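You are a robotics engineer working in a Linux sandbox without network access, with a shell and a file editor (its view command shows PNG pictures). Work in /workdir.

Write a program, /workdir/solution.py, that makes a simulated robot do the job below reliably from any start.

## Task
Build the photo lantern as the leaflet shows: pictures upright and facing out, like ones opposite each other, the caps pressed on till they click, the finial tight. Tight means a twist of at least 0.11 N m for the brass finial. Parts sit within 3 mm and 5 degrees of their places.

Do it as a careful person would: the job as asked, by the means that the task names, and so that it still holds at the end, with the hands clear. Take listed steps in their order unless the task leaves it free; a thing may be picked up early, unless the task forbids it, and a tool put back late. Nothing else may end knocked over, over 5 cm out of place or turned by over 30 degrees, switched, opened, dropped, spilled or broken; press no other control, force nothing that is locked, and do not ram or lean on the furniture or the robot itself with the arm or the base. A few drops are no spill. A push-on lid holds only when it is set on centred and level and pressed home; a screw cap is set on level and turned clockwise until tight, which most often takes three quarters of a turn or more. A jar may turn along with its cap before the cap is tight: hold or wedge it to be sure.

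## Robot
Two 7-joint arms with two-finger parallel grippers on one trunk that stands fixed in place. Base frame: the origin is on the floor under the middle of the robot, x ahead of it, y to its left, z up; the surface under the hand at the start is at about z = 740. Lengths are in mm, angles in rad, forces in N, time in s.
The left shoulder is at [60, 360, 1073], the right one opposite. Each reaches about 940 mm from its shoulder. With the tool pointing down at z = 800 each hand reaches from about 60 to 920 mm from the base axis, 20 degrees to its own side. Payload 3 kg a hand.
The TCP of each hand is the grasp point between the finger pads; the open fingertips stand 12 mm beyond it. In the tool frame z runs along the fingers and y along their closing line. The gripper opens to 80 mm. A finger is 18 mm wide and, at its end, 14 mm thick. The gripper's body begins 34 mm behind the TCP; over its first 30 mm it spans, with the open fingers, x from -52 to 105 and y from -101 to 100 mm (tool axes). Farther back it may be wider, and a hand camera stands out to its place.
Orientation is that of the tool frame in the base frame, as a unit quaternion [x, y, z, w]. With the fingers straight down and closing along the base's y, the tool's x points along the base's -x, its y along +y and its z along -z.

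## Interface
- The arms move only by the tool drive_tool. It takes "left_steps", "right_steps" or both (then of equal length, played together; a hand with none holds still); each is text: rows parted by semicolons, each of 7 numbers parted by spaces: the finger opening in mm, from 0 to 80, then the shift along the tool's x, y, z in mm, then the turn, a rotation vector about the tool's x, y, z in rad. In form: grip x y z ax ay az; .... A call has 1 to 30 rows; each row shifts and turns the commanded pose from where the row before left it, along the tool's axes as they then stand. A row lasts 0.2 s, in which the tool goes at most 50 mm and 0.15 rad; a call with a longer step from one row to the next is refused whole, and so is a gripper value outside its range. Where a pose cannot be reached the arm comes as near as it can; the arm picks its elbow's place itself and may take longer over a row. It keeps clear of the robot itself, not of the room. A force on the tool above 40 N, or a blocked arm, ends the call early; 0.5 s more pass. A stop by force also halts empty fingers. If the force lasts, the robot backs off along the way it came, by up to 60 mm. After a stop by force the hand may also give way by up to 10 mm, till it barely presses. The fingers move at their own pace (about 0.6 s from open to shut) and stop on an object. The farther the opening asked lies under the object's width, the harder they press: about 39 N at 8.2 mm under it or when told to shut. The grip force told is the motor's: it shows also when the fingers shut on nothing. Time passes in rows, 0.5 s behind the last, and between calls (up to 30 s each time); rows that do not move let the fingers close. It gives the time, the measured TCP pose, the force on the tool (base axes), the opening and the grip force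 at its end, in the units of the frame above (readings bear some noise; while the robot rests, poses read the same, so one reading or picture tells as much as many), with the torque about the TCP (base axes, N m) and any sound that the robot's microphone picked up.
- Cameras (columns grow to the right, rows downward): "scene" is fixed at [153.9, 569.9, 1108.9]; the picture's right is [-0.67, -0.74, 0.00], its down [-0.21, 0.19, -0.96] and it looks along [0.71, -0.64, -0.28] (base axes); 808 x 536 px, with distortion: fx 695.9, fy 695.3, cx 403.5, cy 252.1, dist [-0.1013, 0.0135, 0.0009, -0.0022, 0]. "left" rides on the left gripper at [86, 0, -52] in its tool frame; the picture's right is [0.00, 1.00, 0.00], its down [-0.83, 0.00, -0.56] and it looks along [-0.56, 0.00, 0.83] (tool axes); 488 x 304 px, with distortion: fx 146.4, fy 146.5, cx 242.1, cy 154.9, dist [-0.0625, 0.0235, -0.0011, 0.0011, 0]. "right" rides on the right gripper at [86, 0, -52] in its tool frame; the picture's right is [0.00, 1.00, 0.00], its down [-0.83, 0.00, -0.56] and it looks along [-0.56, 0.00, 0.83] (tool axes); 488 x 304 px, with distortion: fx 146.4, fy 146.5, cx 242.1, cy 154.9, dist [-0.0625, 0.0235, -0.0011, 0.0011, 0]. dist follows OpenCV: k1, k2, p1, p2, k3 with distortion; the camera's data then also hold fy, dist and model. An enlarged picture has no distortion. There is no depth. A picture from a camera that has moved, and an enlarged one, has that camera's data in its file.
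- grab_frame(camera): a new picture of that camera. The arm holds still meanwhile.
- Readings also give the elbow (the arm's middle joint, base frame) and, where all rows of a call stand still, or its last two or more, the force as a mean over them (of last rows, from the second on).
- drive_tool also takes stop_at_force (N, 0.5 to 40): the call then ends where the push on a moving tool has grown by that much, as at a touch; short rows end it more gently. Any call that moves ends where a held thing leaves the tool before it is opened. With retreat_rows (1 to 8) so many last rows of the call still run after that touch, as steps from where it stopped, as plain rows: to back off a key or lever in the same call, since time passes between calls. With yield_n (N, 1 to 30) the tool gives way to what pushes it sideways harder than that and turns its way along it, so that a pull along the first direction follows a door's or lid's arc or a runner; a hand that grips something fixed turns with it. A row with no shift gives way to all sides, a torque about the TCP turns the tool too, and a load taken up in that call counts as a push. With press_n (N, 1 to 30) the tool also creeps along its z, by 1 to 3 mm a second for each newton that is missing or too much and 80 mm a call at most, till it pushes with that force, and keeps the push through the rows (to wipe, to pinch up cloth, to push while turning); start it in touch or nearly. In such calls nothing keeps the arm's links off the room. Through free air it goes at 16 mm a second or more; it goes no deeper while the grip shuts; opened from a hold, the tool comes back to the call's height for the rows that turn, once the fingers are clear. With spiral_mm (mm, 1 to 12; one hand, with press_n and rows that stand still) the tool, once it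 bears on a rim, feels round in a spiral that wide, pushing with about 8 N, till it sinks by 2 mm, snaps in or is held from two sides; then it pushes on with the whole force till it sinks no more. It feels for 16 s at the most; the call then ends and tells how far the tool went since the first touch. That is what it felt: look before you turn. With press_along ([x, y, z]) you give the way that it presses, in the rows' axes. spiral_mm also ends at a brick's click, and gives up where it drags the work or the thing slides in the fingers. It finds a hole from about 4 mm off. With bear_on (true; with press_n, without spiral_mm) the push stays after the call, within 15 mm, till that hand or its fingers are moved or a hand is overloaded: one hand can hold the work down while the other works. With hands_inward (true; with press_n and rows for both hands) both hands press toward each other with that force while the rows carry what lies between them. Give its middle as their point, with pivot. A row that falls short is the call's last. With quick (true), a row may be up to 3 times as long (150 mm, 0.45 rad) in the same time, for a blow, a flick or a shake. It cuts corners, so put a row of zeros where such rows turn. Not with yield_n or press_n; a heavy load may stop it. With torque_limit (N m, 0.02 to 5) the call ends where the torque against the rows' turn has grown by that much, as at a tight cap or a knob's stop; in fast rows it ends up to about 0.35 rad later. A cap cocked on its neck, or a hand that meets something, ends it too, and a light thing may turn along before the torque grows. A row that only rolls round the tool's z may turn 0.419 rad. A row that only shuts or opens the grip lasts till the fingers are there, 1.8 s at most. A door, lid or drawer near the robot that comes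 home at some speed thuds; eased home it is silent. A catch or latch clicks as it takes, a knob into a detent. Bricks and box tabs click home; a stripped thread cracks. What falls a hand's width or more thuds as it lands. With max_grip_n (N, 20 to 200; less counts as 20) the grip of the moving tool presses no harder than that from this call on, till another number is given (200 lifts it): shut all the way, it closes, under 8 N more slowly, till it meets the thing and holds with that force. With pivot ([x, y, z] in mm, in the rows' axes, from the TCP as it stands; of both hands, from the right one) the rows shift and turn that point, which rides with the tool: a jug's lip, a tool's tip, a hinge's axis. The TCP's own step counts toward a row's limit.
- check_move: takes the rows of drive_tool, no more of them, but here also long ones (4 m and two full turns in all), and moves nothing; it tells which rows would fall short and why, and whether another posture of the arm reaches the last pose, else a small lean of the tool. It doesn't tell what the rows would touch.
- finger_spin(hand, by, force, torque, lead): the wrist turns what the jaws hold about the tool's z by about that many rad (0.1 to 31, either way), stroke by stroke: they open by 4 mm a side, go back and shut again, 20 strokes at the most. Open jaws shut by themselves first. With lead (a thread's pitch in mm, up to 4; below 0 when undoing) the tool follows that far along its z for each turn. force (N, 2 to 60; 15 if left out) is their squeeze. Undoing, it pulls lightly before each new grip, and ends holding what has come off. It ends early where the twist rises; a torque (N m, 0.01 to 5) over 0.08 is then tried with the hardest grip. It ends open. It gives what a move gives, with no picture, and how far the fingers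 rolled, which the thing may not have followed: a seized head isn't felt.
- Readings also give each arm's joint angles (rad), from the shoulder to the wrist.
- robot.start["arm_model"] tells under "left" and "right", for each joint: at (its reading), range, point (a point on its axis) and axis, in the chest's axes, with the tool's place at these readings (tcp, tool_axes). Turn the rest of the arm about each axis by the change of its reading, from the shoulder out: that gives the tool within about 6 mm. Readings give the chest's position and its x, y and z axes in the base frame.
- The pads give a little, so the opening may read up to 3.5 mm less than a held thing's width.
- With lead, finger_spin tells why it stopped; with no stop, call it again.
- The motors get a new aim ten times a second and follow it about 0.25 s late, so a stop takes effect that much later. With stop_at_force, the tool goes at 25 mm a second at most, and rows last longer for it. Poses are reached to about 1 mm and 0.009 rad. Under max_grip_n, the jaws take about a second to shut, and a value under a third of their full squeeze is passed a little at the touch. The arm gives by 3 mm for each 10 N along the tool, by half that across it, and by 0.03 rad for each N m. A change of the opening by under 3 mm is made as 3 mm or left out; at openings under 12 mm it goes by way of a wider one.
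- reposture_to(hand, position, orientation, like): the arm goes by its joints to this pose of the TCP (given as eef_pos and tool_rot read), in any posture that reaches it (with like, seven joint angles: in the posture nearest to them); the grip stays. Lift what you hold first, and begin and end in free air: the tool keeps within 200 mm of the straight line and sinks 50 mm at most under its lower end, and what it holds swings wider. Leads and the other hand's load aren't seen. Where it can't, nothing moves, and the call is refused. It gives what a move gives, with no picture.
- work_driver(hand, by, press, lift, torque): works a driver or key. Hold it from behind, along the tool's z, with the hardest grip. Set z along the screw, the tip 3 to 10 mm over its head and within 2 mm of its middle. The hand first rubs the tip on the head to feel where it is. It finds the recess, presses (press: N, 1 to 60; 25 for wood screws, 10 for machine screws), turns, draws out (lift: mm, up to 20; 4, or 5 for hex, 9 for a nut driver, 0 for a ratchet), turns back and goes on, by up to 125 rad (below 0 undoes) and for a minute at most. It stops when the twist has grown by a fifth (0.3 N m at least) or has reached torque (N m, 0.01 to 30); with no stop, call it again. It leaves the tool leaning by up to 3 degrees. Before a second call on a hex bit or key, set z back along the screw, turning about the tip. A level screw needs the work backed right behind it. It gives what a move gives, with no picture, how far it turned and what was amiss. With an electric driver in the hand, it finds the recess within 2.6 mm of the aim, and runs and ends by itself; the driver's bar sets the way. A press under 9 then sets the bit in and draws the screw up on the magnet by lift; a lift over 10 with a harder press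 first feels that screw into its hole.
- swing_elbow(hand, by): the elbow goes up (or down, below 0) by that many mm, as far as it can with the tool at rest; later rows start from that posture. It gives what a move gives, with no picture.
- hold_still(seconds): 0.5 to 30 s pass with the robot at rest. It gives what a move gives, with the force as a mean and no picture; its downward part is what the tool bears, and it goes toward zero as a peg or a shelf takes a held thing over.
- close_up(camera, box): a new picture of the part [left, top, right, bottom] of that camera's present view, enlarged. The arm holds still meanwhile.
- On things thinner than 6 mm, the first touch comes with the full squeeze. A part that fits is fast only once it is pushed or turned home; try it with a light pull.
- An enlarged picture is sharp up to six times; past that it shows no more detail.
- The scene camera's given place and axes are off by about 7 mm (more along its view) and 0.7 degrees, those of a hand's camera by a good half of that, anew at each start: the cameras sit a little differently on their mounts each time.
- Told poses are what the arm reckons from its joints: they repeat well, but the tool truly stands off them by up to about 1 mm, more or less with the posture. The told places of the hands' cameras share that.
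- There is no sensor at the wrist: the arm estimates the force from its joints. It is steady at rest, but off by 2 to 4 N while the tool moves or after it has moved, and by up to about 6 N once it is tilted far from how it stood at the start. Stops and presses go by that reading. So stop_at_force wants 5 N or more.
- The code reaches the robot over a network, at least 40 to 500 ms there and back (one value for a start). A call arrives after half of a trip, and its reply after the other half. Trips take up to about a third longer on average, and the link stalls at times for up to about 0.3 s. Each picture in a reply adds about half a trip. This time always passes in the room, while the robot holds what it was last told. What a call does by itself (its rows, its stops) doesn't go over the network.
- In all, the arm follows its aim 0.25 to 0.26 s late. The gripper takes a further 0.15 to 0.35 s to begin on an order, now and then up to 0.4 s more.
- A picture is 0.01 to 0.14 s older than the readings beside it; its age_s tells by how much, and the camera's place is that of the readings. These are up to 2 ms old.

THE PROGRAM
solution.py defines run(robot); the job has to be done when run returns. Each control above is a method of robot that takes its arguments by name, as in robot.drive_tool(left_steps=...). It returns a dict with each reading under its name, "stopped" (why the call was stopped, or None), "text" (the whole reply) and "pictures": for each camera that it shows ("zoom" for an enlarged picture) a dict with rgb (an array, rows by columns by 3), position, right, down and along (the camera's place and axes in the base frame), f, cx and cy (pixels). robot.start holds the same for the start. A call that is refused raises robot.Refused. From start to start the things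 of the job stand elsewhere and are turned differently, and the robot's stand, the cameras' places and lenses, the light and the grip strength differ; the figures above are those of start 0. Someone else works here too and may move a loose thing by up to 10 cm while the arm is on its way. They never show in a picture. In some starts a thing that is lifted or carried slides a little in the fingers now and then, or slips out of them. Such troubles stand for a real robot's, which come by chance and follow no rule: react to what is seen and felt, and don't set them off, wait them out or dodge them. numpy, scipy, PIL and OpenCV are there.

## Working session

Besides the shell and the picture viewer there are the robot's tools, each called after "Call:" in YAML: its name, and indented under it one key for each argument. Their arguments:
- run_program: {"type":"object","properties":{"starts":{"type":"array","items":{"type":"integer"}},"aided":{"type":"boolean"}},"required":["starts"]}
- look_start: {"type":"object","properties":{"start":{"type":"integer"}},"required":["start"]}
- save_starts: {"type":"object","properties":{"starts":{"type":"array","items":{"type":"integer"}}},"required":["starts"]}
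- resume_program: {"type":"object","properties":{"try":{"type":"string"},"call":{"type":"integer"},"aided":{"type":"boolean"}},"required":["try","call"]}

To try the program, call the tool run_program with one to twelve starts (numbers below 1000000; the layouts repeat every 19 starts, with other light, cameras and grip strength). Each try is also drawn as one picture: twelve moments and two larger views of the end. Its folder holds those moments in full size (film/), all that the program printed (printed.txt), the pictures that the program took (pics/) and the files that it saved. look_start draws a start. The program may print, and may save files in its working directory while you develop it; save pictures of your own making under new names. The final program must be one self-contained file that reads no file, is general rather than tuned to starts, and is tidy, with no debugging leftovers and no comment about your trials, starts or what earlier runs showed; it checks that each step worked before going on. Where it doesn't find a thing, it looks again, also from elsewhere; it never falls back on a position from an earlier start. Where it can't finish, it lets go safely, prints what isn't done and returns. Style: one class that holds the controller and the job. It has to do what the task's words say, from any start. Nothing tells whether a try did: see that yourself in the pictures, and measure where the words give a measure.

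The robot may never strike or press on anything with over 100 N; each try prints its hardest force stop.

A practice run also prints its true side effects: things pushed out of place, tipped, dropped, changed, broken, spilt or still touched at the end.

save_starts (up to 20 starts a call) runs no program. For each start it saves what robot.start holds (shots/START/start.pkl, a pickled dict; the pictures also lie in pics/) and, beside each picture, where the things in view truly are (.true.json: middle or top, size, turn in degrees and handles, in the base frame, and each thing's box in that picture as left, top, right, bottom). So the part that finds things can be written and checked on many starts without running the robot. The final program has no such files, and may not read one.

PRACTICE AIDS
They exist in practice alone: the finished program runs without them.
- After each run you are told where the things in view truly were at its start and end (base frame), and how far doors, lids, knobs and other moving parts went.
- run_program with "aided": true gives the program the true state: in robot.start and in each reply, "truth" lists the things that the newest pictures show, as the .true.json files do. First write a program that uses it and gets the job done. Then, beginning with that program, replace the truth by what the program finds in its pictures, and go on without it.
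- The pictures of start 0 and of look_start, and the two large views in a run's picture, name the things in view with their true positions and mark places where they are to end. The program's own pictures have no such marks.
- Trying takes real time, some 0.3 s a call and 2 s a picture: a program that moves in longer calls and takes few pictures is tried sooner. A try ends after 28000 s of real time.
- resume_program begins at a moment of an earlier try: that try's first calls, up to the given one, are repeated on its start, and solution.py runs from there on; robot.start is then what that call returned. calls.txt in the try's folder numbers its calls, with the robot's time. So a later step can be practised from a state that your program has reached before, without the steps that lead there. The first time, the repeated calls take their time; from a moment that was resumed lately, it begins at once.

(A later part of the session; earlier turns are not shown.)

```bash
cd /workdir/dev && sed -n 1,440p p5_job.py
```

```text
# ---------------------------------------------------------------- the job

def part(count, seats, entry, height, width, folds, yaws=(0,), spots=((0, 0, 0),), spare=14, tilt=50, score=0.6,
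         rest=2.3, waist=None, topple=5, skew=90):
    """A kind of part.

    entry, rest: how far over its seat it first meets the lantern, and at most comes to rest.
    height, spots, yaws, tilt: where and how it is held; waist, skew: where, and how far askew, once it has fallen.
    folds: into how many like turns it falls. topple: from what lean it drops back on its foot.
    """
    return Record(**locals())


SIDES = [upright(0, 0, DECK, k * 90 * DEG) @ pose((-ROD, 0, 0)) for k in range(4)]
PANE = dict(entry=POST_TOP - DECK, height=84.5, width=2.4, folds=1, yaws=(90, -90), spare=10, score=0.55,
            spots=[(0, 0, 0), (0, -18, 0), (0, 18, 0)], waist=43)
KIT = {
    "base": part(1, [], 0, POST_TOP + 13, 5, 1, yaws=range(0, 360, 30), tilt=15, score=0.4),
    "rack": part(1, [], 0, 0, 0, 2),
    "light": part(1, [pose((0, 0, DECK))], 7.3, 20.5, 37.8, 24, waist=13, topple=55),
    "tube": part(1, [pose((0, 0, DECK))], 7.3, 62, 56, 24, score=0.4, waist=55, topple=10),
    "post": part(4, [pose((*at, POCKET_FLOOR)) for at in CORNERS], ROD_TOP - POCKET_FLOOR, 86, 18, 4, score=0.9,
                 waist=72, topple=3, skew=30),
    "dog": part(2, SIDES, **PANE),
    "hills": part(2, SIDES, **PANE),
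    "frame": part(1, [pose((0, 0, POST_TOP))], ROD_TOP - POST_TOP, 6.5, 25, 4, yaws=(90, -90),
                  spots=[(45.5, 0, 0), (45.5, 0, 6.5)]),
    "cap": part(4, [pose((*at, FRAME_TOP)) for at in CORNERS], ROD_TOP - FRAME_TOP, 14.5, 14.8, 24, rest=3.0,
                waist=9, topple=15),
    "roof": part(1, [pose((0, 0, FRAME_TOP - 7))], 7, 43.5, 21.6, 4, yaws=range(0, 90, 15), waist=41,
                 topple=50, skew=-1),
    "finial": part(1, [pose((0, 0, NECK_TOP))], 8.2, 13.5, 24, 24, tilt=0, rest=7.2, waist=8, topple=38),
}
STEPS = ("light", "tube", "post", "dog", "hills", "frame", "cap", "roof", "finial")
PANES = ("dog", "hills")
TWO_ENDED = ("post", "tube")
HOLDERS = {"rack": PANES, "board": ("post",)}
SLOTS = [upright(x, y, 0, yaw) for x in (-45, 45) for y in (-56, 56) for yaw in (0, math.pi)]
UPPER_ARM, FOREARM, FULL_STRETCH = 326.6, 392.8, 712.0
AWKWARD, OUT_OF_REACH = 12.0, 1000.0
MOUNT_SPREAD = np.array([4, 4, 6, 0.005, 0.005, 0.005])
SCENE_SPREAD = np.array([16, 16, 16, 0.012, 0.012, 0.012])
POSE_SPREAD = np.array([0.3, 0.3, 0.3, 0.0007, 0.0007, 0.0007])
AIM_SCATTER = np.diag([0.4, 0.4, 0.4, 0.003, 0.003, 0.003]) ** 2
STILL = np.zeros(6)
Setback = RuntimeError


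def item(kind, T):
    """A thing on the bench. Once built in, seat is its pose on the base and fast tells that it needs no more;
    a doubtful one needs a close look."""
    return Record(kind=kind, T=T, seat=None, fast=False, doubtful=False)


def make_plan(cost, hand, thing, take, put, grip):
    """How a thing is moved.

    take, grip: the tool's pose on it, as it stands and as it is counted once held; put: the tool's pose at the goal.
    host, seat, entry: what it goes into, where, and how deep; origin: where it is set down otherwise.
    """
    kit = KIT[thing.kind]
    return Record(cost=cost, hand=hand, thing=thing, take=inv(thing.T) @ take, put=put, grip=grip, hold=inv(grip),
                  host=None, seat=None, entry=kit.entry, origin=thing.T, edgewise=False,
                  opening=kit.width + kit.spare, widths=(max(kit.width - 5, 0.5), kit.width + 2))


def middle_of(thing):
    return place(thing.T, MIDDLES[thing.kind])


def has_fallen(thing):
    """Whether a thing has to be set up before it can be built in."""
    return bool(KIT[thing.kind].waist) and lean_of(thing.T) > (8 if thing.kind in PANES else 25) * DEG


class LanternBuilder:
    """Finds the kit, then takes one part after the other, lines it up by eye and seats it by feel."""

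    def __init__(self, robot):
        self.robot = robot
        self.state = dict(robot.start)
        self.lenses = {name: dict(picture, rgb=None, size=np.array(picture["rgb"].shape[1::-1]))
                       for name, picture in robot.start["pictures"].items()}
        self.mounts = {name: np.zeros(6) for name in self.lenses}
        self.scene_helps = False
        self.hands = []
        for name, side in (("left", 1), ("right", -1)):
            shoulder = np.add(robot.start["chest position"], robot.start["arm_model"][name]["point"][1])
            self.hands.append(Record(name=name, side=side, shoulder=shoulder, grip=80.0, load=None, hold=None,
                                     plan=None, calibrated=False))
            self.forget_aim(self.hands[-1])
        self.table = 740.0
        self.things = []
        self.base = self.handled = None
        self.greys = {}
        self.drawn = set()
        self.heard = ""

    # ------------------------------------------------------------ moving

    def call(self, control, **arguments):
        try:
            reply = getattr(self.robot, control)(**arguments)
        except self.robot.Refused as refusal:
            raise Setback(f"{control} was refused: {refusal}") from refusal
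        self.state.update(reply)
        self.heard += str(reply.get("heard", ""))
        for hand in self.hands:
            if hand.load:
                hand.load.T = self.tool(hand) @ hand.hold
        return reply

    def read(self, hand, name):
        return self.state[f"{hand.name}_{name}"]

    def tool(self, hand):
        return pose(self.read(hand, "eef_pos"), Rotation.from_quat(self.read(hand, "tool_rot")).as_rotvec())

    def forget_aim(self, hand):
        hand.aim, hand.doubt = self.tool(hand), AIM_SCATTER.copy()

    def note_aim(self, hand, aim):
        """The joints stop in small steps round the commanded pose: a Kalman filter keeps track of the latter."""
        carry = np.eye(6)
        carry[:3, 3:] = np.cross(np.eye(3), aim[:3, 3] - hand.aim[:3, 3]).T
        doubt = carry @ hand.doubt @ carry.T + 0.01 * AIM_SCATTER
        T = self.tool(hand)
        miss = np.r_[T[:3, 3] - aim[:3, 3], turn_of(T @ inv(aim))]
        if miss @ np.linalg.solve(doubt + AIM_SCATTER, miss) > 45:
            return self.forget_aim(hand)
        gain = doubt @ np.linalg.inv(doubt + AIM_SCATTER)
        fix = gain @ miss
        hand.aim, hand.doubt = pose(aim[:3, 3] + fix[:3], fix[3:]) @ pose(-aim[:3, 3]) @ aim, doubt - gain @ doubt

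    def grips(self, plan):
        """Whether the fingers stand as wide as they do on the plan's thing."""
        return plan.widths[0] < self.read(plan.hand, "width") < plan.widths[1]

    def drive(self, hand, rows, **options):
        """Play rows; gives why they were stopped, or None."""
        for first in range(0, len(rows), 30):
            some = rows[first:first + 30]
            text = ";".join(" ".join(f"{v:.6f}" for v in (hand.grip, *row)) for row in some)
            stopped = self.call("drive_tool", **{hand.name + "_steps": text}, **options)["stopped"]
            if stopped or "press_n" in options:
                self.forget_aim(hand)
            elif np.any(some):
                self.note_aim(hand, functools.reduce(np.matmul, [pose(row[:3], row[3:]) for row in some], hand.aim))
            if hand.load and not self.grips(hand.plan):
                hand.load, hand.plan.thing.doubtful = None, True
                if hand.plan.host is self.base and self.off_seat(hand.plan, hand.plan.thing.T)[0] < 40:
                    self.leave_in_seat(hand.plan)
                raise Setback(f"the {hand.plan.thing.kind} has slipped out")
            if stopped:
                return stopped
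        return None

    def go(self, hand, path, step=45.0, **options):
        """Straight from pose to pose, at most step mm a row."""
        T, rows = hand.aim, []
        for goal in path:
            distance, angle = gap(T, goal)
            n = max(1, math.ceil(distance / step), math.ceil(angle / 0.14))
            shift, turn = (goal[:3, 3] - T[:3, 3]) / n, turn_of(inv(T) @ goal) / n
            for _ in range(n):
                rows.append((*(shift @ T[:3, :3]), *turn))
                T = pose(shift) @ T @ pose(turn=turn)
        return self.drive(hand, rows + [STILL] * (0 if options else 2), **options)

    def set_grip(self, hand, opening):
        hand.grip = min(80.0, opening)
        self.drive(hand, [STILL] * 2)

    def press(self, hand, force, rows, **options):
        """Push straight down with this force for so many rows."""
        down = [float(v) for v in -UP @ self.tool(hand)[:3, :3]]
        self.drive(hand, [STILL] * rows, press_n=force, press_along=down, **options)

    @staticmethod
    def stretch(hand, T):
        """How far the wrist has to be from the shoulder for this tool pose."""
        away = T[:3, 3] - 207 * T[:3, 2] - hand.shoulder
        along = away @ T[:3, 2]
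        return math.hypot(along, np.linalg.norm(away - along * T[:3, 2]) - 88)

    @staticmethod
    def bend(hand, T):
        """How far the tool has to point above the forearm's line, with the elbow up; 0 if it points below."""
        fingers, away = T[:3, 2], T[:3, 3] - 207 * T[:3, 2] - hand.shoulder
        away = away - 88 * unit(away - (away @ fingers) * fingers)
        length = np.linalg.norm(away)
        corner = np.clip((length ** 2 + FOREARM ** 2 - UPPER_ARM ** 2) / (2 * length * FOREARM), -1, 1)
        pitch = math.asin(away[2] / length) - math.acos(corner) - 12 * DEG
        along, _, above = fingers @ upright(0, 0, 0, math.atan2(away[1], away[0]))[:3, :3] @ pose(turn=(0, -pitch, 0))[:3, :3]
        return math.acos(min(along, 1.0)) if above > 0 else 0.0

    @staticmethod
    def twist(hand, T):
        """The tool's heading, and how far that is from the middle of the last joint's range."""
        away = T[:3, 3] - hand.shoulder
        middle = math.atan2(away[1], away[0]) - hand.side * 45 * DEG
        off = wrap(math.atan2(-T[0, 1], T[1, 1]) - middle)
        return middle + off, off

    def drawn_in(self, hand, T, limit=FULL_STRETCH - 12):
        """The pose, drawn toward the shoulder as far as the arm's length and the leaflet ask."""
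        back = pose((*(5 * unit(hand.shoulder[:2] - T[:2, 3])), 0))
        for _ in range(60):
            if self.stretch(hand, T) < limit and self.nearness(T, hand.grip, self.all_of("leaflet")) > 12:
                break
            T = back @ T
        return T

    def lifted(self, hand, T):
        """The pose, raised till the hand and its load pass over everything on the bench."""
        points = hand_corners(hand.grip)
        if hand.load:
            points = np.vstack([points, place(hand.hold, SKINS[hand.load.kind])])
        tops = [place(thing.T, SKINS[thing.kind])[:, 2].max() for thing in self.lying_about() if thing.kind != "leaflet"]
        return raised(T, max(0.0, max(tops + [self.table + ROD_TOP]) + 18 - place(T, points)[:, 2].min()))

    def raise_elbow(self, hand):
        """An elbow drifts sideways from move to move: swing it back up, so that it keeps off the wall."""
        lift, swivel = self.read(hand, "joint angles")[1:3]
        if abs(swivel) > 0.3 and lift > 0.3 and self.stretch(hand, hand.aim) < FULL_STRETCH - 10:
            self.call("swing_elbow", hand=hand.name, by=100)
            self.drive(hand, [STILL] * 2)
            self.forget_aim(hand)

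    def travel(self, hand, goal):
        """Up, across and down to just over goal, turning the way that the last joint allows."""
        here = hand.aim
        ends = [self.lifted(hand, T) for T in (here, goal)]
        yaws = [self.twist(hand, T)[0] for T in ends]
        first, last = (pose(turn=(0, 0, -yaw))[:3, :3] @ T[:3, :3] for yaw, T in zip(yaws, ends))
        swing = Rotation.from_matrix(first.T @ last).as_rotvec()
        n = 1 + int(max(gap(*ends)[0] / 42, (abs(yaws[1] - yaws[0]) + np.linalg.norm(swing)) / 0.15))
        path = [self.drawn_in(hand, ends[0], FULL_STRETCH)] if gap(here, ends[0])[0] > 1 else []
        for s in np.arange(1, n) / n:
            T = upright(*(ends[0][:3, 3] * (1 - s) + ends[1][:3, 3] * s), yaws[0] * (1 - s) + yaws[1] * s)
            T[:3, :3] = T[:3, :3] @ first @ pose(turn=swing * s)[:3, :3]
            path.append(self.drawn_in(hand, self.lifted(hand, T)))
        path.append(self.drawn_in(hand, ends[1], FULL_STRETCH + 1))
        stopped = self.go(hand, path)
        if stopped:
            raise Setback(f"stopped on the way: {stopped}")
        if gap(self.tool(hand), path[-1])[0] > 8:
            raise Setback("the arm does not get there")
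        self.raise_elbow(hand)

    def park(self, hand):
        rest = tool_pose((470, 330, self.table + 500) if hand.side > 0 else (600, -320, self.table + 400))
        if gap(self.tool(hand), rest)[0] > 20:
            self.travel(hand, rest)

    def other(self, hand):
        return self.hands[hand is self.hands[0]]

    # ------------------------------------------------------------ looking

    def lying_about(self):
        return [thing for thing in self.things if all(thing is not hand.load for hand in self.hands)]

    def snap(self, camera, points, margin=10.0):
        """An enlarged picture that takes in these points."""
        lens = self.lenses[camera]
        hand = next((hand for hand in self.hands if hand.name == camera), None)
        if hand:
            told = self.tool(hand) @ CAMERA_MOUNT
        else:
            told = pose(lens["position"])
            told[:3, :3] = np.array([lens[k] for k in ("right", "down", "along")]).T
        error = pose(self.mounts[camera][:3], self.mounts[camera][3:])
        local = place(inv(told @ error), np.reshape(points, (-1, 3)))
        depth = np.maximum(local[:, 2:], 20.0)
        ray = np.clip(local[:, :2] / depth, -1.7, 1.7)
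        r2 = (ray ** 2).sum(axis=1, keepdims=True)
        pixels = (lens["cx"], lens["cy"]) + lens["f"] * ray * (1 + lens["dist"][0] * r2 + lens["dist"][1] * r2 ** 2)
        border = lens["f"] * margin / depth
        low, high = (np.clip(p, 0, lens["size"]) for p in ((pixels - border).min(axis=0), (pixels + border).max(axis=0)))
        half = lens["size"] / 2 * np.clip(((high - low) / lens["size"]).max(), 1 / 6, 0.62)
        middle = np.clip((low + high) / 2, half, lens["size"] - half)
        picture = self.call("close_up", camera=camera, box=[int(v) for v in (*(middle - half), *(middle + half))])
        view = make_view(picture["pictures"]["zoom"], camera, self.read(hand, "eef_pos") if hand else None)
        view.T = view.told @ error
        view.opening = self.read(hand, "width") if hand else None
        view.hands = [(hand_shape(self.read(h, "width"), h is hand), self.tool(h)) for h in self.hands]
        return view

    def snap_thing(self, camera, thing, margin=10.0):
        return self.snap(camera, place(thing.T, SKINS[thing.kind][::5]), margin)

    def sight(self, view, thing, moves):
        """A thing as it should show in a view, with whatever may stand in its way."""
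        eye, middle = view.T[:3, 3], thing.T[:3, 3]
        line = eye + np.outer(np.linspace(0, 1, 25), middle - eye)
        others = [(SHAPES[other.kind], other.T) for other in self.things if other is not thing
                  and np.linalg.norm(line - other.T[:3, 3], axis=1).min() < 190 and other.kind != "leaflet"]
        return sighting(view, SHAPES[thing.kind], thing.T, moves, others + view.hands)

    def shift_thing(self, thing, T):
        """Note a thing's new pose; what is built on the base goes along with it."""
        if thing is self.base:
            for other in self.things:
                if other.seat is not None:
                    other.T = T @ inv(thing.T) @ other.T
        thing.T = T

    def locate(self, thing, views, reach, turn=0.12, rise=0.0, lean=0.0, **scoring):
        """Fit a thing's pose to views, looking so far round its present one; gives the pose and its support."""
        spans = {0: (reach, reach / 8), 1: (reach, reach / 8)}
        leans = lean_of(thing.T) > 25 * DEG
        if KIT[thing.kind].folds <= 4 or leans:
            spans[5] = (turn, turn / 4)
        if rise > 2:
            spans[2] = (rise, rise / 4)
        frame = pose(middle_of(thing)) if leans else thing.T
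        values = {"thing": np.zeros(6)}
        sightings = [self.sight(view, thing, [("thing", frame, 1)]) for view in views]
        vote(sightings, values, "thing", spans, 1.5 * reach + 30 * turn)
        sway = max(lean, 0.03 * (thing.kind in PANES and not leans))
        spread = [reach, reach, max(rise, 0.3), lean, sway, turn if 5 in spans else 0]
        refine(sightings, values, {"thing": np.array(spread)}, (6, 4) * (lean > 0) + (2.5, 1.5, 1.0, 0.7))
        self.judge(sightings, values)
        return moved(sightings[0], values), support_of(sightings, **scoring)

    def judge(self, sightings, values):
        return support_of(sightings)

    def survey(self, attempt, masked):
        """Colour plans of the bench from both sides, by the hands that are free, without the masked things."""
        free = [hand for hand in self.hands if not hand.load]
        masked = [*masked, *(hand.load for hand in self.hands if hand.load)]
        x, y = ((620, 190), (660, 260), (570, 130))[attempt % 3]
        plans = []
        for side in (1, -1):
            hand = max(free, key=lambda hand: hand.side * side)
            self.park(self.other(hand))
            hand.grip = 80.0
            across = side * y if hand.side == side else side * 40
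            self.travel(hand, tool_pose((x, across, self.table + 290), tilt=12 * DEG))
            views = [self.snap(hand.name, [(ahead, across + aside, self.table + 20)], margin)
                     for ahead, margin in ((650, 135), (880, 135)) for aside in (-250, 0, 230)]
            plans.append(colour_plan(views, self.table, masked))
            self.greys[hand.name] = plans[-1].grey
        return plans

    def pin_down(self, thing, views):
        """The best fit round a rough pose, begun anew from beside it while the support is poor."""
        rough, best = thing.T, (thing.T, -1.0)
        for yaw in (0, 30, -30) if thing.kind == "post" else (0,):
            for x, y in ((0, 0), (6, 0), (-6, 0), (0, 6), (0, -6)):
                thing.T = rough @ upright(x, y, 0, yaw * DEG)
                fit = self.locate(thing, views, 8, 0.2)
                if fit[1] > best[1] + 0.08:
                    best = fit
                if best[1] > 0.72 or thing.kind in ("cap", "finial"):
                    return best
        return best

    def find(self, kind, plans, count):
        """Add up to count things of a kind, at the best places in the plans that nothing else takes."""
        views = [view for plan in plans for view in plan.views]
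        found = []
        for score, T in propose(plans, kind, count + 6):
            thing = item(kind, T)
            if score > KIT[kind].score and not self.taken(thing, found):
                thing.T, support = self.pin_down(thing, views)
                thing.merit = score + support * (kind not in ("cap", "finial"))
                if (support > 0.5 or kind != "frame") and not self.taken(thing, found):
                    found.append(thing)
        self.things += sorted(found, key=lambda thing: -thing.merit)[:count]

    def behind_leaflet(self, T):
        spots = [place(inv(leaflet.T), T[:3, 3]) for leaflet in self.all_of("leaflet")]
        return any(x > -10 and abs(y) < 285 for x, y, _ in spots)

    def taken(self, thing, more):
        """Whether a thing's place is within another one, or behind the leaflet."""
        for other in self.lying_about() + more:
            size = np.abs(SKINS[other.kind][:, :2]).max(axis=0) * (2 if other.kind == thing.kind else 1) + 6
            if other.kind in ("base", *STEPS) and (np.abs(place(inv(other.T), thing.T[:3, 3])[:2]) < size).all():
                return True
        return self.behind_leaflet(thing.T)

    def find_base(self):
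        """Look for the base where it was, then round about or all over the bench; gives the plans that show it."""
        base = self.base or item("base", np.eye(4))
        known, spent = base.T, self.loose(*STEPS)
        self.things = [thing for thing in self.things if all(thing is not other for other in spent)]
        for attempt in range(3):
            plans = self.survey(attempt, [])
            views = [view for plan in plans for view in plan.views]
            if self.base:
                near = [T for _, T in propose(plans, "base", 12) if math.dist(T[:2, 3], known[:2, 3]) < 130]
                places = [known] + [upright(*T[:3, 3], yaw_of(known) + yaw * DEG)
                                    for T in near + [known] for yaw in (0, 12, -12, 24, -24, 36, -36, 45)]
            else:
                places = [T for score, T in propose(plans, "base", 4) if score > KIT["base"].score]
            best = (known, 0.5)
            for T in places:
                if best[1] < 0.8 or not self.base:
                    self.shift_thing(base, T)
                    best = max(best, self.locate(base, views, 8), key=lambda fit: fit[1])
            self.shift_thing(base, best[0])
            if best[1] > 0.5:
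                self.things += [] if self.base else [base]
                self.base = base
                return plans
        raise Setback("the base is not to be seen")

    def find_leaflet(self, plans):
        places = [T for _, T in propose(plans, "leaflet", 6) if T[0, 3] > self.base.T[0, 3] + 50]
        if places and not self.all_of("leaflet"):
            self.things.append(item("leaflet", places[0] @ pose(turn=(0, LEAFLET_LEAN, 0))))

    def take_stock(self):
        """Find the base and every part that is still loose."""
        known = [thing for thing in self.loose(*STEPS) if not thing.doubtful and lean_of(thing.T) < 0.06]
        first = not self.all_of(*STEPS)
        plans = self.find_base()
        if self.built():
            masked = self.built() + [hand.load for hand in self.hands if hand.load]
            plans = [colour_plan(plan.views, self.table, masked) for plan in plans]
        for attempt in (1, 2, None) if first else (None,):
            for kind in ("frame", "roof", "tube", "light", "dog", "hills", "post", "finial", "cap"):
                if self.missing(kind):
                    self.find(kind, plans, self.missing(kind))
            if attempt is None or not any(self.missing(kind) for kind in STEPS):
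                break
            plans = self.survey(attempt, [])
        for thing in self.loose(*STEPS):
            thing.doubtful = not first and not any(
                other.kind == thing.kind and np.linalg.norm(other.T[:3, 3] - thing.T[:3, 3]) < 6 for other in known)
        self.note_holders([view for plan in plans for view in plan.views])

    def note_holders(self, views):
        """The rack and the board lie under their parts; once these are partly gone, where they were."""
        panes, posts = self.loose(*PANES), [thing for thing in self.loose("post") if not thing.doubtful]
        if len(posts) == 4 or not self.all_of("board"):
```

```bash
cd /workdir/dev && sed -n 441,860p p5_job.py
```

```text
            self.things = [thing for thing in self.things if thing.kind != "board"]
            self.things += [item("board", upright(*post.T[:3, 3], yaw_of(post.T))) for post in posts]
        if len(panes) == 4 or panes and not self.all_of("rack"):
            middle = np.mean([pane.T[:3, 3] for pane in panes], axis=0)
            self.things = [thing for thing in self.things if thing.kind != "rack"]
            self.things.append(item("rack", upright(*middle, np.median([yaw_of(pane.T) for pane in panes]))))
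        for rack in self.all_of("rack"):
            T, support = self.locate(rack, views, 12)
            rack.T = T if support > 0.5 else rack.T

    def examine(self, kind, at):
        """Look at a place closely from several sides, and note the thing of this kind that lies there, if any."""
        hand = min(self.hands, key=lambda hand: math.dist(at[:2], hand.shoulder[:2]))
        self.park(self.other(hand))
        hand.grip, views = 80.0, []
        sides, margin = ((50, -20, -90, -160), 40) if kind in PANES else ((50, -20, -90), 22)
        for yaw in math.atan2(*(at - hand.shoulder)[1::-1]) + hand.side * np.array(sides) * DEG:
            spot = place(upright(*at[:2], self.table, yaw), (-30, 0, 160))
            self.travel(hand, self.drawn_in(hand, tool_pose(spot, yaw)))
            views.append(self.snap(hand.name, (*at[:2], self.table + 20), np.ptp(SKINS[kind], axis=0).max() / 2 + margin))
        thing = (self.make_out_pane if kind in PANES else self.make_out)(kind, at, views)
        if thing and all(math.dist(middle_of(thing), middle_of(other)) > 10 for other in self.all_of(*STEPS)):
            self.things.append(thing)

    def make_out_pane(self, kind, at, views):
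        """A pane may lie propped any way: search for it by colour, then fit its edges; None if none fits."""
        for view in views:
            free = unmasked(view, self.all_of("leaflet", "light", "tube", *PANES))
            maps = colours(view.rgb / self.greys[view.camera])
            view.maps = {name: cv2.GaussianBlur(share * free, (0, 0), 2) for name, share in maps.items()}
        rough, best = search_pane(kind, views, at, self.table), (None, 0.55)
        for quarter in (0, 1):
            T = spun(kind, rough, (quarter * math.pi / 2, 0, 0))
            for reach in (6, 3):
                T, support = self.locate(item(kind, T), views, reach, 0.02 * reach, reach, lean=0.1, unseen=50)
                best = max(best, (T, support), key=lambda found: found[1])
        if best[0] is None:
            return None
        return item(kind, right_way_round(kind, best[0], views, (self.handled or self.base).T))

    def make_out(self, kind, at, views):
        """Try the ways that a thing rests on the table or a holder, then propped up; None if none fits."""
        def fit(T, reach, rise):
            return self.locate(item(kind, T), views, reach, 0.2, rise, lean=0.1, unseen=50)

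        best = (None, 0.52)
        for floors, leans in (((0, 12), RESTS[kind][1]), ((0,), (12, 25, 45, 65, 78))):
            fits = [fit(upright(*at[:2], self.table + floor, yaw * DEG) @ resting(kind, lean), 16, 2)
                    for floor, lean in itertools.product(floors, leans)
                    for yaw in range(0, 360 if lean % 180 else 90 if KIT[kind].folds <= 4 else 1, 22)]
            for rough in sorted(fits, key=lambda found: -found[1])[:4]:
                closer = fit(rough[0], 8, 8)
                best = max(best, fit(closer[0], 3, 3), closer, rough, key=lambda found: found[1])
            if best[1] > 0.66:
                break
        return None if best[0] is None else item(kind, best[0])

    def seek(self, kind):
        """Look closely at a kind's doubtful things, and search the bench for its missing ones."""
        doubtful = [thing for thing in self.loose(kind) if thing.doubtful]
        self.things = [thing for thing in self.things if all(thing is not other for other in doubtful)]
        for thing in doubtful:
            self.examine(kind, middle_of(thing))
        tried = []
        for attempt in range(3):
            if not self.missing(kind):
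                return
            plans = self.survey(attempt, [thing for thing in self.things if thing.kind not in HOLDERS])
            places = [found for lean in RESTS[kind][1] for found in propose(plans, kind, 3, fallen_look(kind, lean))]
            for _, T in sorted(places, key=lambda found: -found[0]):
                fresh = all(math.dist(T[:2, 3], at) > 12 for at in tried) and not self.behind_leaflet(T)
                if self.missing(kind) and fresh and len(tried) < 2 * attempt + 2:
                    tried.append(T[:2, 3])
                    self.examine(kind, T[:3, 3])

    def all_of(self, *kinds):
        return [thing for thing in self.things if thing.kind in kinds]

    def loose(self, *kinds):
        return [thing for thing in self.lying_about() if thing.kind in kinds and thing.seat is None]

    def standing(self, kind):
        return [thing for thing in self.loose(kind) if not has_fallen(thing)]

    def built(self):
        return [thing for thing in self.things if thing.seat is not None]

    def missing(self, kind):
        return KIT[kind].count - len(self.all_of(kind))

    # ------------------------------------------------------------ learning how the cameras sit

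    def calibrate_on_fingers(self, hand):
        sightings = []
        for opening in (40, 80):
            self.set_grip(hand, opening)
            self.call("hold_still", seconds=0.5)
            for side in (1, -1):
                view = self.snap(hand.name, place(self.tool(hand), (0, side * (opening / 2 + 5), 0)), 26)
                sightings.append(sighting(view, finger_marks(view.opening), view.tool, [("mount", view.told, -1)]))
        values = {"mount": np.zeros(6)}
        for s in sightings:
            s.view.T = s.view.told
        vote(sightings, values, "mount", {0: (12.8, 0.8), 1: (12.8, 0.8), 2: (19.5, 1.5)}, 22)
        refine(sightings, values, {"mount": MOUNT_SPREAD}, (2, 1.5, 1, 0.6))
        if self.judge(sightings, values) < 0.7:
            raise Setback(f"the {hand.name} camera does not show the fingers")
        self.mounts[hand.name] = values["mount"]
        return sightings

    def calibrate_on_base(self, hand, sightings):
        """Views of the base from four sides tell how the camera is turned on its mount."""
        self.park(self.other(hand))
        values, spreads = {"mount": self.mounts[hand.name].copy(), "base": np.zeros(6)}, {"mount": MOUNT_SPREAD}
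        spreads["base"] = np.array([3, 3, 3, 0, 0, 0.02])
        sightings, base = list(sightings), self.base.T
        for n, (x, y, yaw, tilt) in enumerate([(-100, 0, 0, 28), (-70, -20, 50, 10), (-40, 30, 0, 0), (-30, 70, -85, 5)]):
            at = base[:3, 3] + (x, y * hand.side, 225)
            self.travel(hand, self.drawn_in(hand, tool_pose(at, yaw * hand.side * DEG, tilt * DEG)))
            views = [self.snap_thing(hand.name, self.base, 4), self.snap(hand.name, base[:3, 3] + 64 * UP, 45)]
            T, support = self.locate(self.base, views, 6, 0.04)
            if support < 0.75 or gap(T, base)[0] > (4 if n else 9):
                raise Setback("the base has moved")
            base = self.base.T = T if n == 0 else base
            values[n], spreads[n] = np.zeros(6), POSE_SPREAD
            for view in views:
                view.T = view.told
                moves = [("base", base, 1), (n, pose(view.tool[:3, 3]), -1), ("mount", view.told, -1)]
                sightings.append(sighting(view, SHAPES["base"], base, moves, view.hands))
        refine(sightings, values, spreads, (3, 2, 1.5, 1, 0.8))
        self.judge(sightings[-2:], values)
        self.mounts[hand.name] = values["mount"]
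        self.base.T = base @ pose(values["base"][:3], values["base"][3:])
        self.table = self.base.T[2, 3]

    def calibrate_scene(self):
        views = [self.snap_thing("scene", self.base, 30)]
        values = {"mount": np.zeros(6)}
        sightings = [self.sight(view, self.base, [("mount", view.told, -1)]) for view in views]
        vote(sightings, values, "mount", {0: (32, 0.8), 1: (32, 0.8)}, 45)
        refine(sightings, values, {"mount": SCENE_SPREAD}, (4, 3, 2, 1.5, 1, 0.7))
        self.mounts["scene"] = values["mount"]
        self.scene_helps = self.judge(sightings, values) > 0.55

    def get_ready(self):
        """Calibrate what cameras still need it, then find the kit."""
        fresh = [hand for hand in self.hands if not hand.calibrated]
        for hand in fresh:
            self.travel(hand, tool_pose((620, 190 * hand.side, self.table + 290), tilt=12 * DEG))
        fingers = {hand.name: self.calibrate_on_fingers(hand) for hand in fresh}
        if fresh:
            self.find_leaflet(self.find_base())
        for hand in fresh[::-1]:
            self.calibrate_on_base(hand, fingers[hand.name])
            hand.calibrated = True
        self.take_stock()
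        if not self.scene_helps and not self.built():
            self.park(self.hands[0])
            self.calibrate_scene()

    # ------------------------------------------------------------ choosing a hand and a grip

    @staticmethod
    def nearness(T, opening, things):
        """How near the hand comes to these things on its way straight down to T."""
        back = inv(T)
        points = [place(back @ thing.T, SKINS[thing.kind]) for thing in things
                  if np.linalg.norm(thing.T[:3, 3] - T[:3, 3]) < (700 if thing.kind == "leaflet" else 330)]
        points = np.vstack(points + [np.zeros((0, 3))])
        near = np.abs(points[:, :2] - (28, 0)) < (100 + 130 * abs(T[2, 0]), 122)
        return box_distance(hand_boxes(opening), points[near.all(axis=1) & (points[:, 2] < 32)], -T[2, :3])

    def clearance(self, T, opening, things):
        """The same, also to the table, the wall on the right and what lies at the bench's left end."""
        x, y, z = place(T, hand_corners(opening)).T
        room = min(z.min() - self.table + 2, y.min() - WORK_Y[0], np.maximum(WORK_Y[1] - y, z - self.table - 90).min())
        return min(room, self.nearness(T, opening, things)) if room > 0 else room

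    def strain(self, hand, T, rise):
        """How awkward a tool pose is for the arm, with the way straight up from it; infinite out of reach."""
        stretch = max(self.stretch(hand, raised(T, h)) for h in (0, rise))
        twist = abs(self.twist(hand, T)[1]) / DEG
        if stretch > FULL_STRETCH or twist > 152 or T[2, 2] > -0.45:
            return math.inf
        bend = self.bend(hand, T) / DEG
        cost = (max(stretch - 685, 0) / 14) ** 2 + (max(twist - 90, 0) / 45) ** 2 + (max(bend - 12, 0) / 8) ** 2
        return cost + (stretch + twist) / 400 if bend < 30 else math.inf

    def easiest_of(self, hand, ways, opening, things, rise):
        """The least awkward of some (cost, tool pose) that keeps clear of things, as (effort, tool pose)."""
        best = (math.inf, None)
        for cost, tool in sorted(((cost + self.strain(hand, tool, rise), tool) for cost, tool in ways),
                                 key=lambda way: way[0]):
            if cost >= best[0]:
                break
            room = self.clearance(tool, opening, things)
            cost += max(9 - room, 0) ** 2 / 16 if room > 1 else math.inf
            if cost < best[0]:
                best = (cost, tool)
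        return best

    def easiest(self, hand, thing, T, grip, rise, leans=(0,)):
        """The least awkward of the like ways to put the tool to a thing at T."""
        kit = KIT[thing.kind]
        things = [other for other in self.things
                  if other is not thing and not (thing is self.base and other.seat is not None)]
        ways = [(abs(lean) * 0.6, T @ pose(turn=(0, 0, 2 * math.pi * k / kit.folds)) @ grip @ pose(turn=(lean * DEG, 0, 0)))
                for lean, k in itertools.product(leans, range(kit.folds))]
        return self.easiest_of(hand, ways, kit.width + kit.spare, things, rise)

    def plan(self, things, goals, spots=None):
        """For each goal and thing, the best free hand and grip to take the thing and put it there."""
        kit = KIT[things[0].kind]
        spots = spots or kit.spots
        leans = range(-18, 19) if things[0].kind in PANES else (0,)
        plans = [[Record(cost=math.inf) for _ in things] for _ in goals]
        for tilt in sorted(range(-kit.tilt, kit.tilt + 1, 5), key=abs):
            for hand, yaw, spot in itertools.product(self.hands, kit.yaws, spots):
                cost = (tilt / 20) ** 2 + (0.5 if spot != spots[0] else 0)
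                grip = raised(tool_pose(spot, yaw * DEG, tilt * DEG), kit.height + finger_depth(tilt) - FINGER_TIP)
                taking = functools.cache(lambda i: self.easiest(hand, things[i], things[i].T, grip, 30, leans))
                for goal, row in zip(goals, plans):
                    if hand.load or cost + 3 >= max(plan.cost for plan in row):
                        continue
                    effort, put = self.easiest(hand, things[0], goal, grip, kit.entry + 10)
                    for i, thing in enumerate(things):
                        if cost + effort + 1.5 < row[i].cost and cost + effort + taking(i)[0] < row[i].cost:
                            row[i] = make_plan(cost + effort + taking(i)[0], hand, thing, taking(i)[1], put, grip)
        return plans

    def handle(self, thing, goal, spots=None):
        plan = self.plan([thing], [goal], spots)[0][0]
        if plan.cost == math.inf:
            raise Setback(f"no grip reaches the {thing.kind}")
        return plan

    def free_seats(self, kind):
        """The sets of seats that the loose things of a kind may still go to."""
        built = self.built()
        if kind not in PANES:
            return [[seat for seat in KIT[kind].seats
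                     if not any(thing.kind == kind and gap(thing.seat, seat)[0] < 1 for thing in built)]]
        sets = []
        for pair in (SIDES[0::2], SIDES[1::2]):
            there = {i: thing.kind for thing in built if thing.kind in PANES
                     for i, seat in enumerate(pair) if gap(thing.seat, seat)[0] < 1}
            if set(there.values()) <= {kind} and len(there) == sum(thing.kind == kind for thing in built):
                sets.append([seat for i, seat in enumerate(pair) if i not in there])
        return sets

    def share_out(self, kind, seats):
        """Plans that pair the loose things of a kind with these seats: as many as can be, at the least effort."""
        loose = self.standing(kind)
        if not loose:
            raise Setback(f"no standing {kind} is to be seen")
        plans = self.plan(loose, [self.base.T @ seat for seat in seats])
        for seat, row in zip(seats, plans):
            for plan in row:
                plan.host, plan.seat, plan.cost = self.base, seat, min(plan.cost, OUT_OF_REACH)
        return [plans[i][k] for i, k in zip(*linear_sum_assignment([[plan.cost for plan in row] for row in plans]))]

    def allot(self, kind):
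        """The least effort to build in what is loose of a kind, with the plans for that."""
        options = []
        for n, seats in enumerate(self.free_seats(kind)):
            plans = self.share_out(kind, seats)
            later = []
            if kind == "dog" and len(seats) == 2 and self.standing("hills"):
                later = self.share_out("hills", SIDES[1 - n::2])
            options.append((sum(plan.cost for plan in plans + later) + 6 * n, plans + later))
        return min(options, key=lambda option: option[0])

    def choose(self, kind):
        """The plan for the next thing of a kind, once all are within reach: the far seats come first."""
        effort, plans = self.allot(kind)
        if max(plan.cost for plan in plans) > AWKWARD and self.draw_in(kind, effort):
            effort, plans = self.allot(kind)
        plans = [plan for plan in plans if plan.cost < OUT_OF_REACH and plan.thing.kind == kind]
        if not plans:
            raise Setback(f"no grip reaches the {kind}")
        return max(plans, key=lambda plan: (self.base.T @ plan.seat)[0, 3])

    # ------------------------------------------------------------ taking a part

    def follow(self, plan, views, reach):
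        """Look at the thing that is to be taken; gives the tool pose that takes it."""
        thing, before = plan.thing, plan.thing.T @ plan.take
        views.append(self.snap_thing(plan.hand.name, thing, reach + 4))
        T, support = self.locate(thing, views, reach, 0.015 * reach, blind=None)
        if support is None:
            return before
        if support < 0.5:
            thing.doubtful = True
            raise Setback(f"the {thing.kind} is not where it was")
        if thing.kind in PANES and not plan.edgewise:
            top = place(T, (0, 0, KIT[thing.kind].height))
            T = upright(*top[:2], T[2, 3], yaw_of(T))
        self.shift_thing(thing, T)
        return T @ plan.take

    def reach_for(self, plan):
        """Put the open fingers round a thing, looking at it on the way."""
        hand, thing = plan.hand, plan.thing
        self.park(self.other(hand))
        self.handled, hand.grip = thing, plan.opening
        goal, views = thing.T @ plan.take, []
        if thing.kind in PANES and not plan.edgewise:
            self.travel(hand, pose(-80 * thing.T[:3, 0]) @ goal)
            goal = self.follow(plan, views, 8)
        self.travel(hand, goal)
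        goal = self.follow(plan, views, 4 if views else 8)
        over = place(thing.T, SKINS[thing.kind])[:, 2].max() - goal[2, 3] + 22
        stopped = self.go(hand, [raised(goal, max(over, 12))], 30)
        if not stopped:
            goal = self.follow(plan, views, 4)
            stopped = self.straddle(plan, goal) if plan.edgewise else self.go(hand, [goal], 12, stop_at_force=9)
        if stopped or gap(self.tool(hand), goal)[0] > (7 if plan.edgewise else 4):
            raise Setback(f"the hand does not get down to the {thing.kind}")

    def straddle(self, plan, goal):
        """A pane is nearly as wide as the open fingers: one goes down first and nudges it, then the other.

        Tells whether they were stopped short.
        """
        hand, T, across = plan.hand, plan.thing.T, goal[:3, 1]
        normal = -np.sign(T[:3, 0] @ goal[:3, 2]) * T[:3, 0]
        hinge = goal[:3, 3] + 40 * across - normal * (normal @ (goal - T)[:3, 3])
        path = [pose(hinge + aside * across - depth * normal, roll * np.cross(normal, across)) @ pose(-hinge) @ goal
                for aside, depth, roll in ((3, -6, 0.06), (3, 1.9, 0.06), (-1.3, 1.9, 0.06), (-1.2, 1.9, 0), (-1.2, 5, 0))]
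        if not self.go(hand, path[:1], 12, stop_at_force=9):
            self.go(hand, path[1:], 1.2, stop_at_force=7)
        depth = normal @ (goal - self.tool(hand))[:3, 3]
        plan.hold = pose(depth * normal @ goal[:3, :3]) @ inv(plan.grip)
        return depth < 1 or gap(self.tool(hand), goal)[1] > 0.035

    def grasp(self, plan):
        self.reach_for(plan)
        self.set_grip(plan.hand, 0)
        if not self.grips(plan):
            plan.thing.doubtful = True
            raise Setback(f"the fingers missed the {plan.thing.kind}")

    def take(self, plan):
        hand = plan.hand
        self.grasp(plan)
        hand.load, hand.hold, hand.plan = plan.thing, plan.hold, plan
        if self.go(hand, [raised(hand.aim, 20)], 5):
            raise Setback(f"the {plan.thing.kind} does not come up")

    def let_go(self, plan):
        hand = plan.hand
        hand.load = None
        self.set_grip(hand, KIT[plan.thing.kind].width + 10 if plan.host is self.base else plan.opening)
        self.go(hand, [raised(hand.aim, 30)], 15)

    # ------------------------------------------------------------ drawing near what is out of reach

    def free_shifts(self, movers, distance):
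        """The shifts of this length toward the robot that some things can make without meeting others."""
        def footprint(things):
            points = np.vstack([place(thing.T, SKINS[thing.kind]) for thing in things])
            return points[points[:, 2] < self.table + 30, :2]

        own = footprint(movers)
        others = KDTree(footprint([thing for thing in self.lying_about() if all(thing is not m for m in movers)]))
        room = min(6.0, others.query(own)[0].min() - 0.5)
        shifts = [distance * np.array([math.cos(a), math.sin(a), 0]) for a in np.arange(120, 241, 30) * DEG]
        return [shift for shift in shifts
                if all(others.query(own + s * shift[:2])[0].min() >= room for s in np.linspace(0.1, 1, 10))]

    def effort_if(self, kind, movers, shift):
        """The effort for a kind of part if some things stood shifted."""
        poses = [thing.T for thing in movers]
        for thing in movers:
            thing.T = pose(shift) @ thing.T
        effort = self.allot(kind)[0]
        for thing, T in zip(movers, poses):
            thing.T = T
        return effort

    def drag(self, movers, shift):
        """Pull things along the bench by the first of them: the base by a rod, a holder by a part that stands in it."""
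        thing = movers[0]
        rod = [(*max(CORNERS, key=lambda at: thing.T[:3, :2] @ at @ shift), 0)]
        plan = self.handle(thing, pose(shift) @ thing.T, rod if thing is self.base else None)
        self.grasp(plan)
        self.go(plan.hand, [pose(shift) @ plan.hand.aim], 4, stop_at_force=25)
        self.let_go(plan)
        for mover in movers:
            mover.T = pose(shift) @ mover.T

    def draw_in(self, kind, effort):
        """Pull a kind's holder or else the base a little nearer, if that eases the reach; tells whether it did."""
        groups = {}
        shoulder = min((hand.shoulder for hand in self.hands), key=lambda at: math.dist(at, self.loose(kind)[0].T[:3, 3]))
        for holder, kinds in HOLDERS.items():
            if kind in kinds and holder not in self.drawn:
                held = [thing for kind in kinds for thing in self.standing(kind)]
                hardest = max(held, key=lambda thing: math.dist(thing.T[:3, 3], shoulder))
                groups[holder] = sorted(held, key=lambda thing: gap(thing.T, hardest.T)[0] or math.inf)
                groups[holder] += self.all_of(holder)
        if effort > OUT_OF_REACH - 1 and all(thing.seat is None for thing in self.all_of("frame")):
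            groups["base"] = [self.base] + self.built()
        best = (effort - 4, None, None)
        for distance in (22, 40, 70, 105):
            for name, movers in groups.items():
                if distance <= 40 or name == "base" and best[0] > OUT_OF_REACH - 9:
                    for shift in self.free_shifts(movers, distance):
                        cost = self.effort_if(kind, movers, shift) + 0.1 * distance + 3 * (name == "base")
                        best = min(best, (cost, name, shift), key=lambda option: option[0])
        _, name, shift = best
        if name:
            self.drag(groups[name], shift)
            self.drawn.add(name)
            self.take_stock()
        return bool(name)

    # ------------------------------------------------------------ setting up what has fallen over

    def free_spots(self, hand, thing):
```

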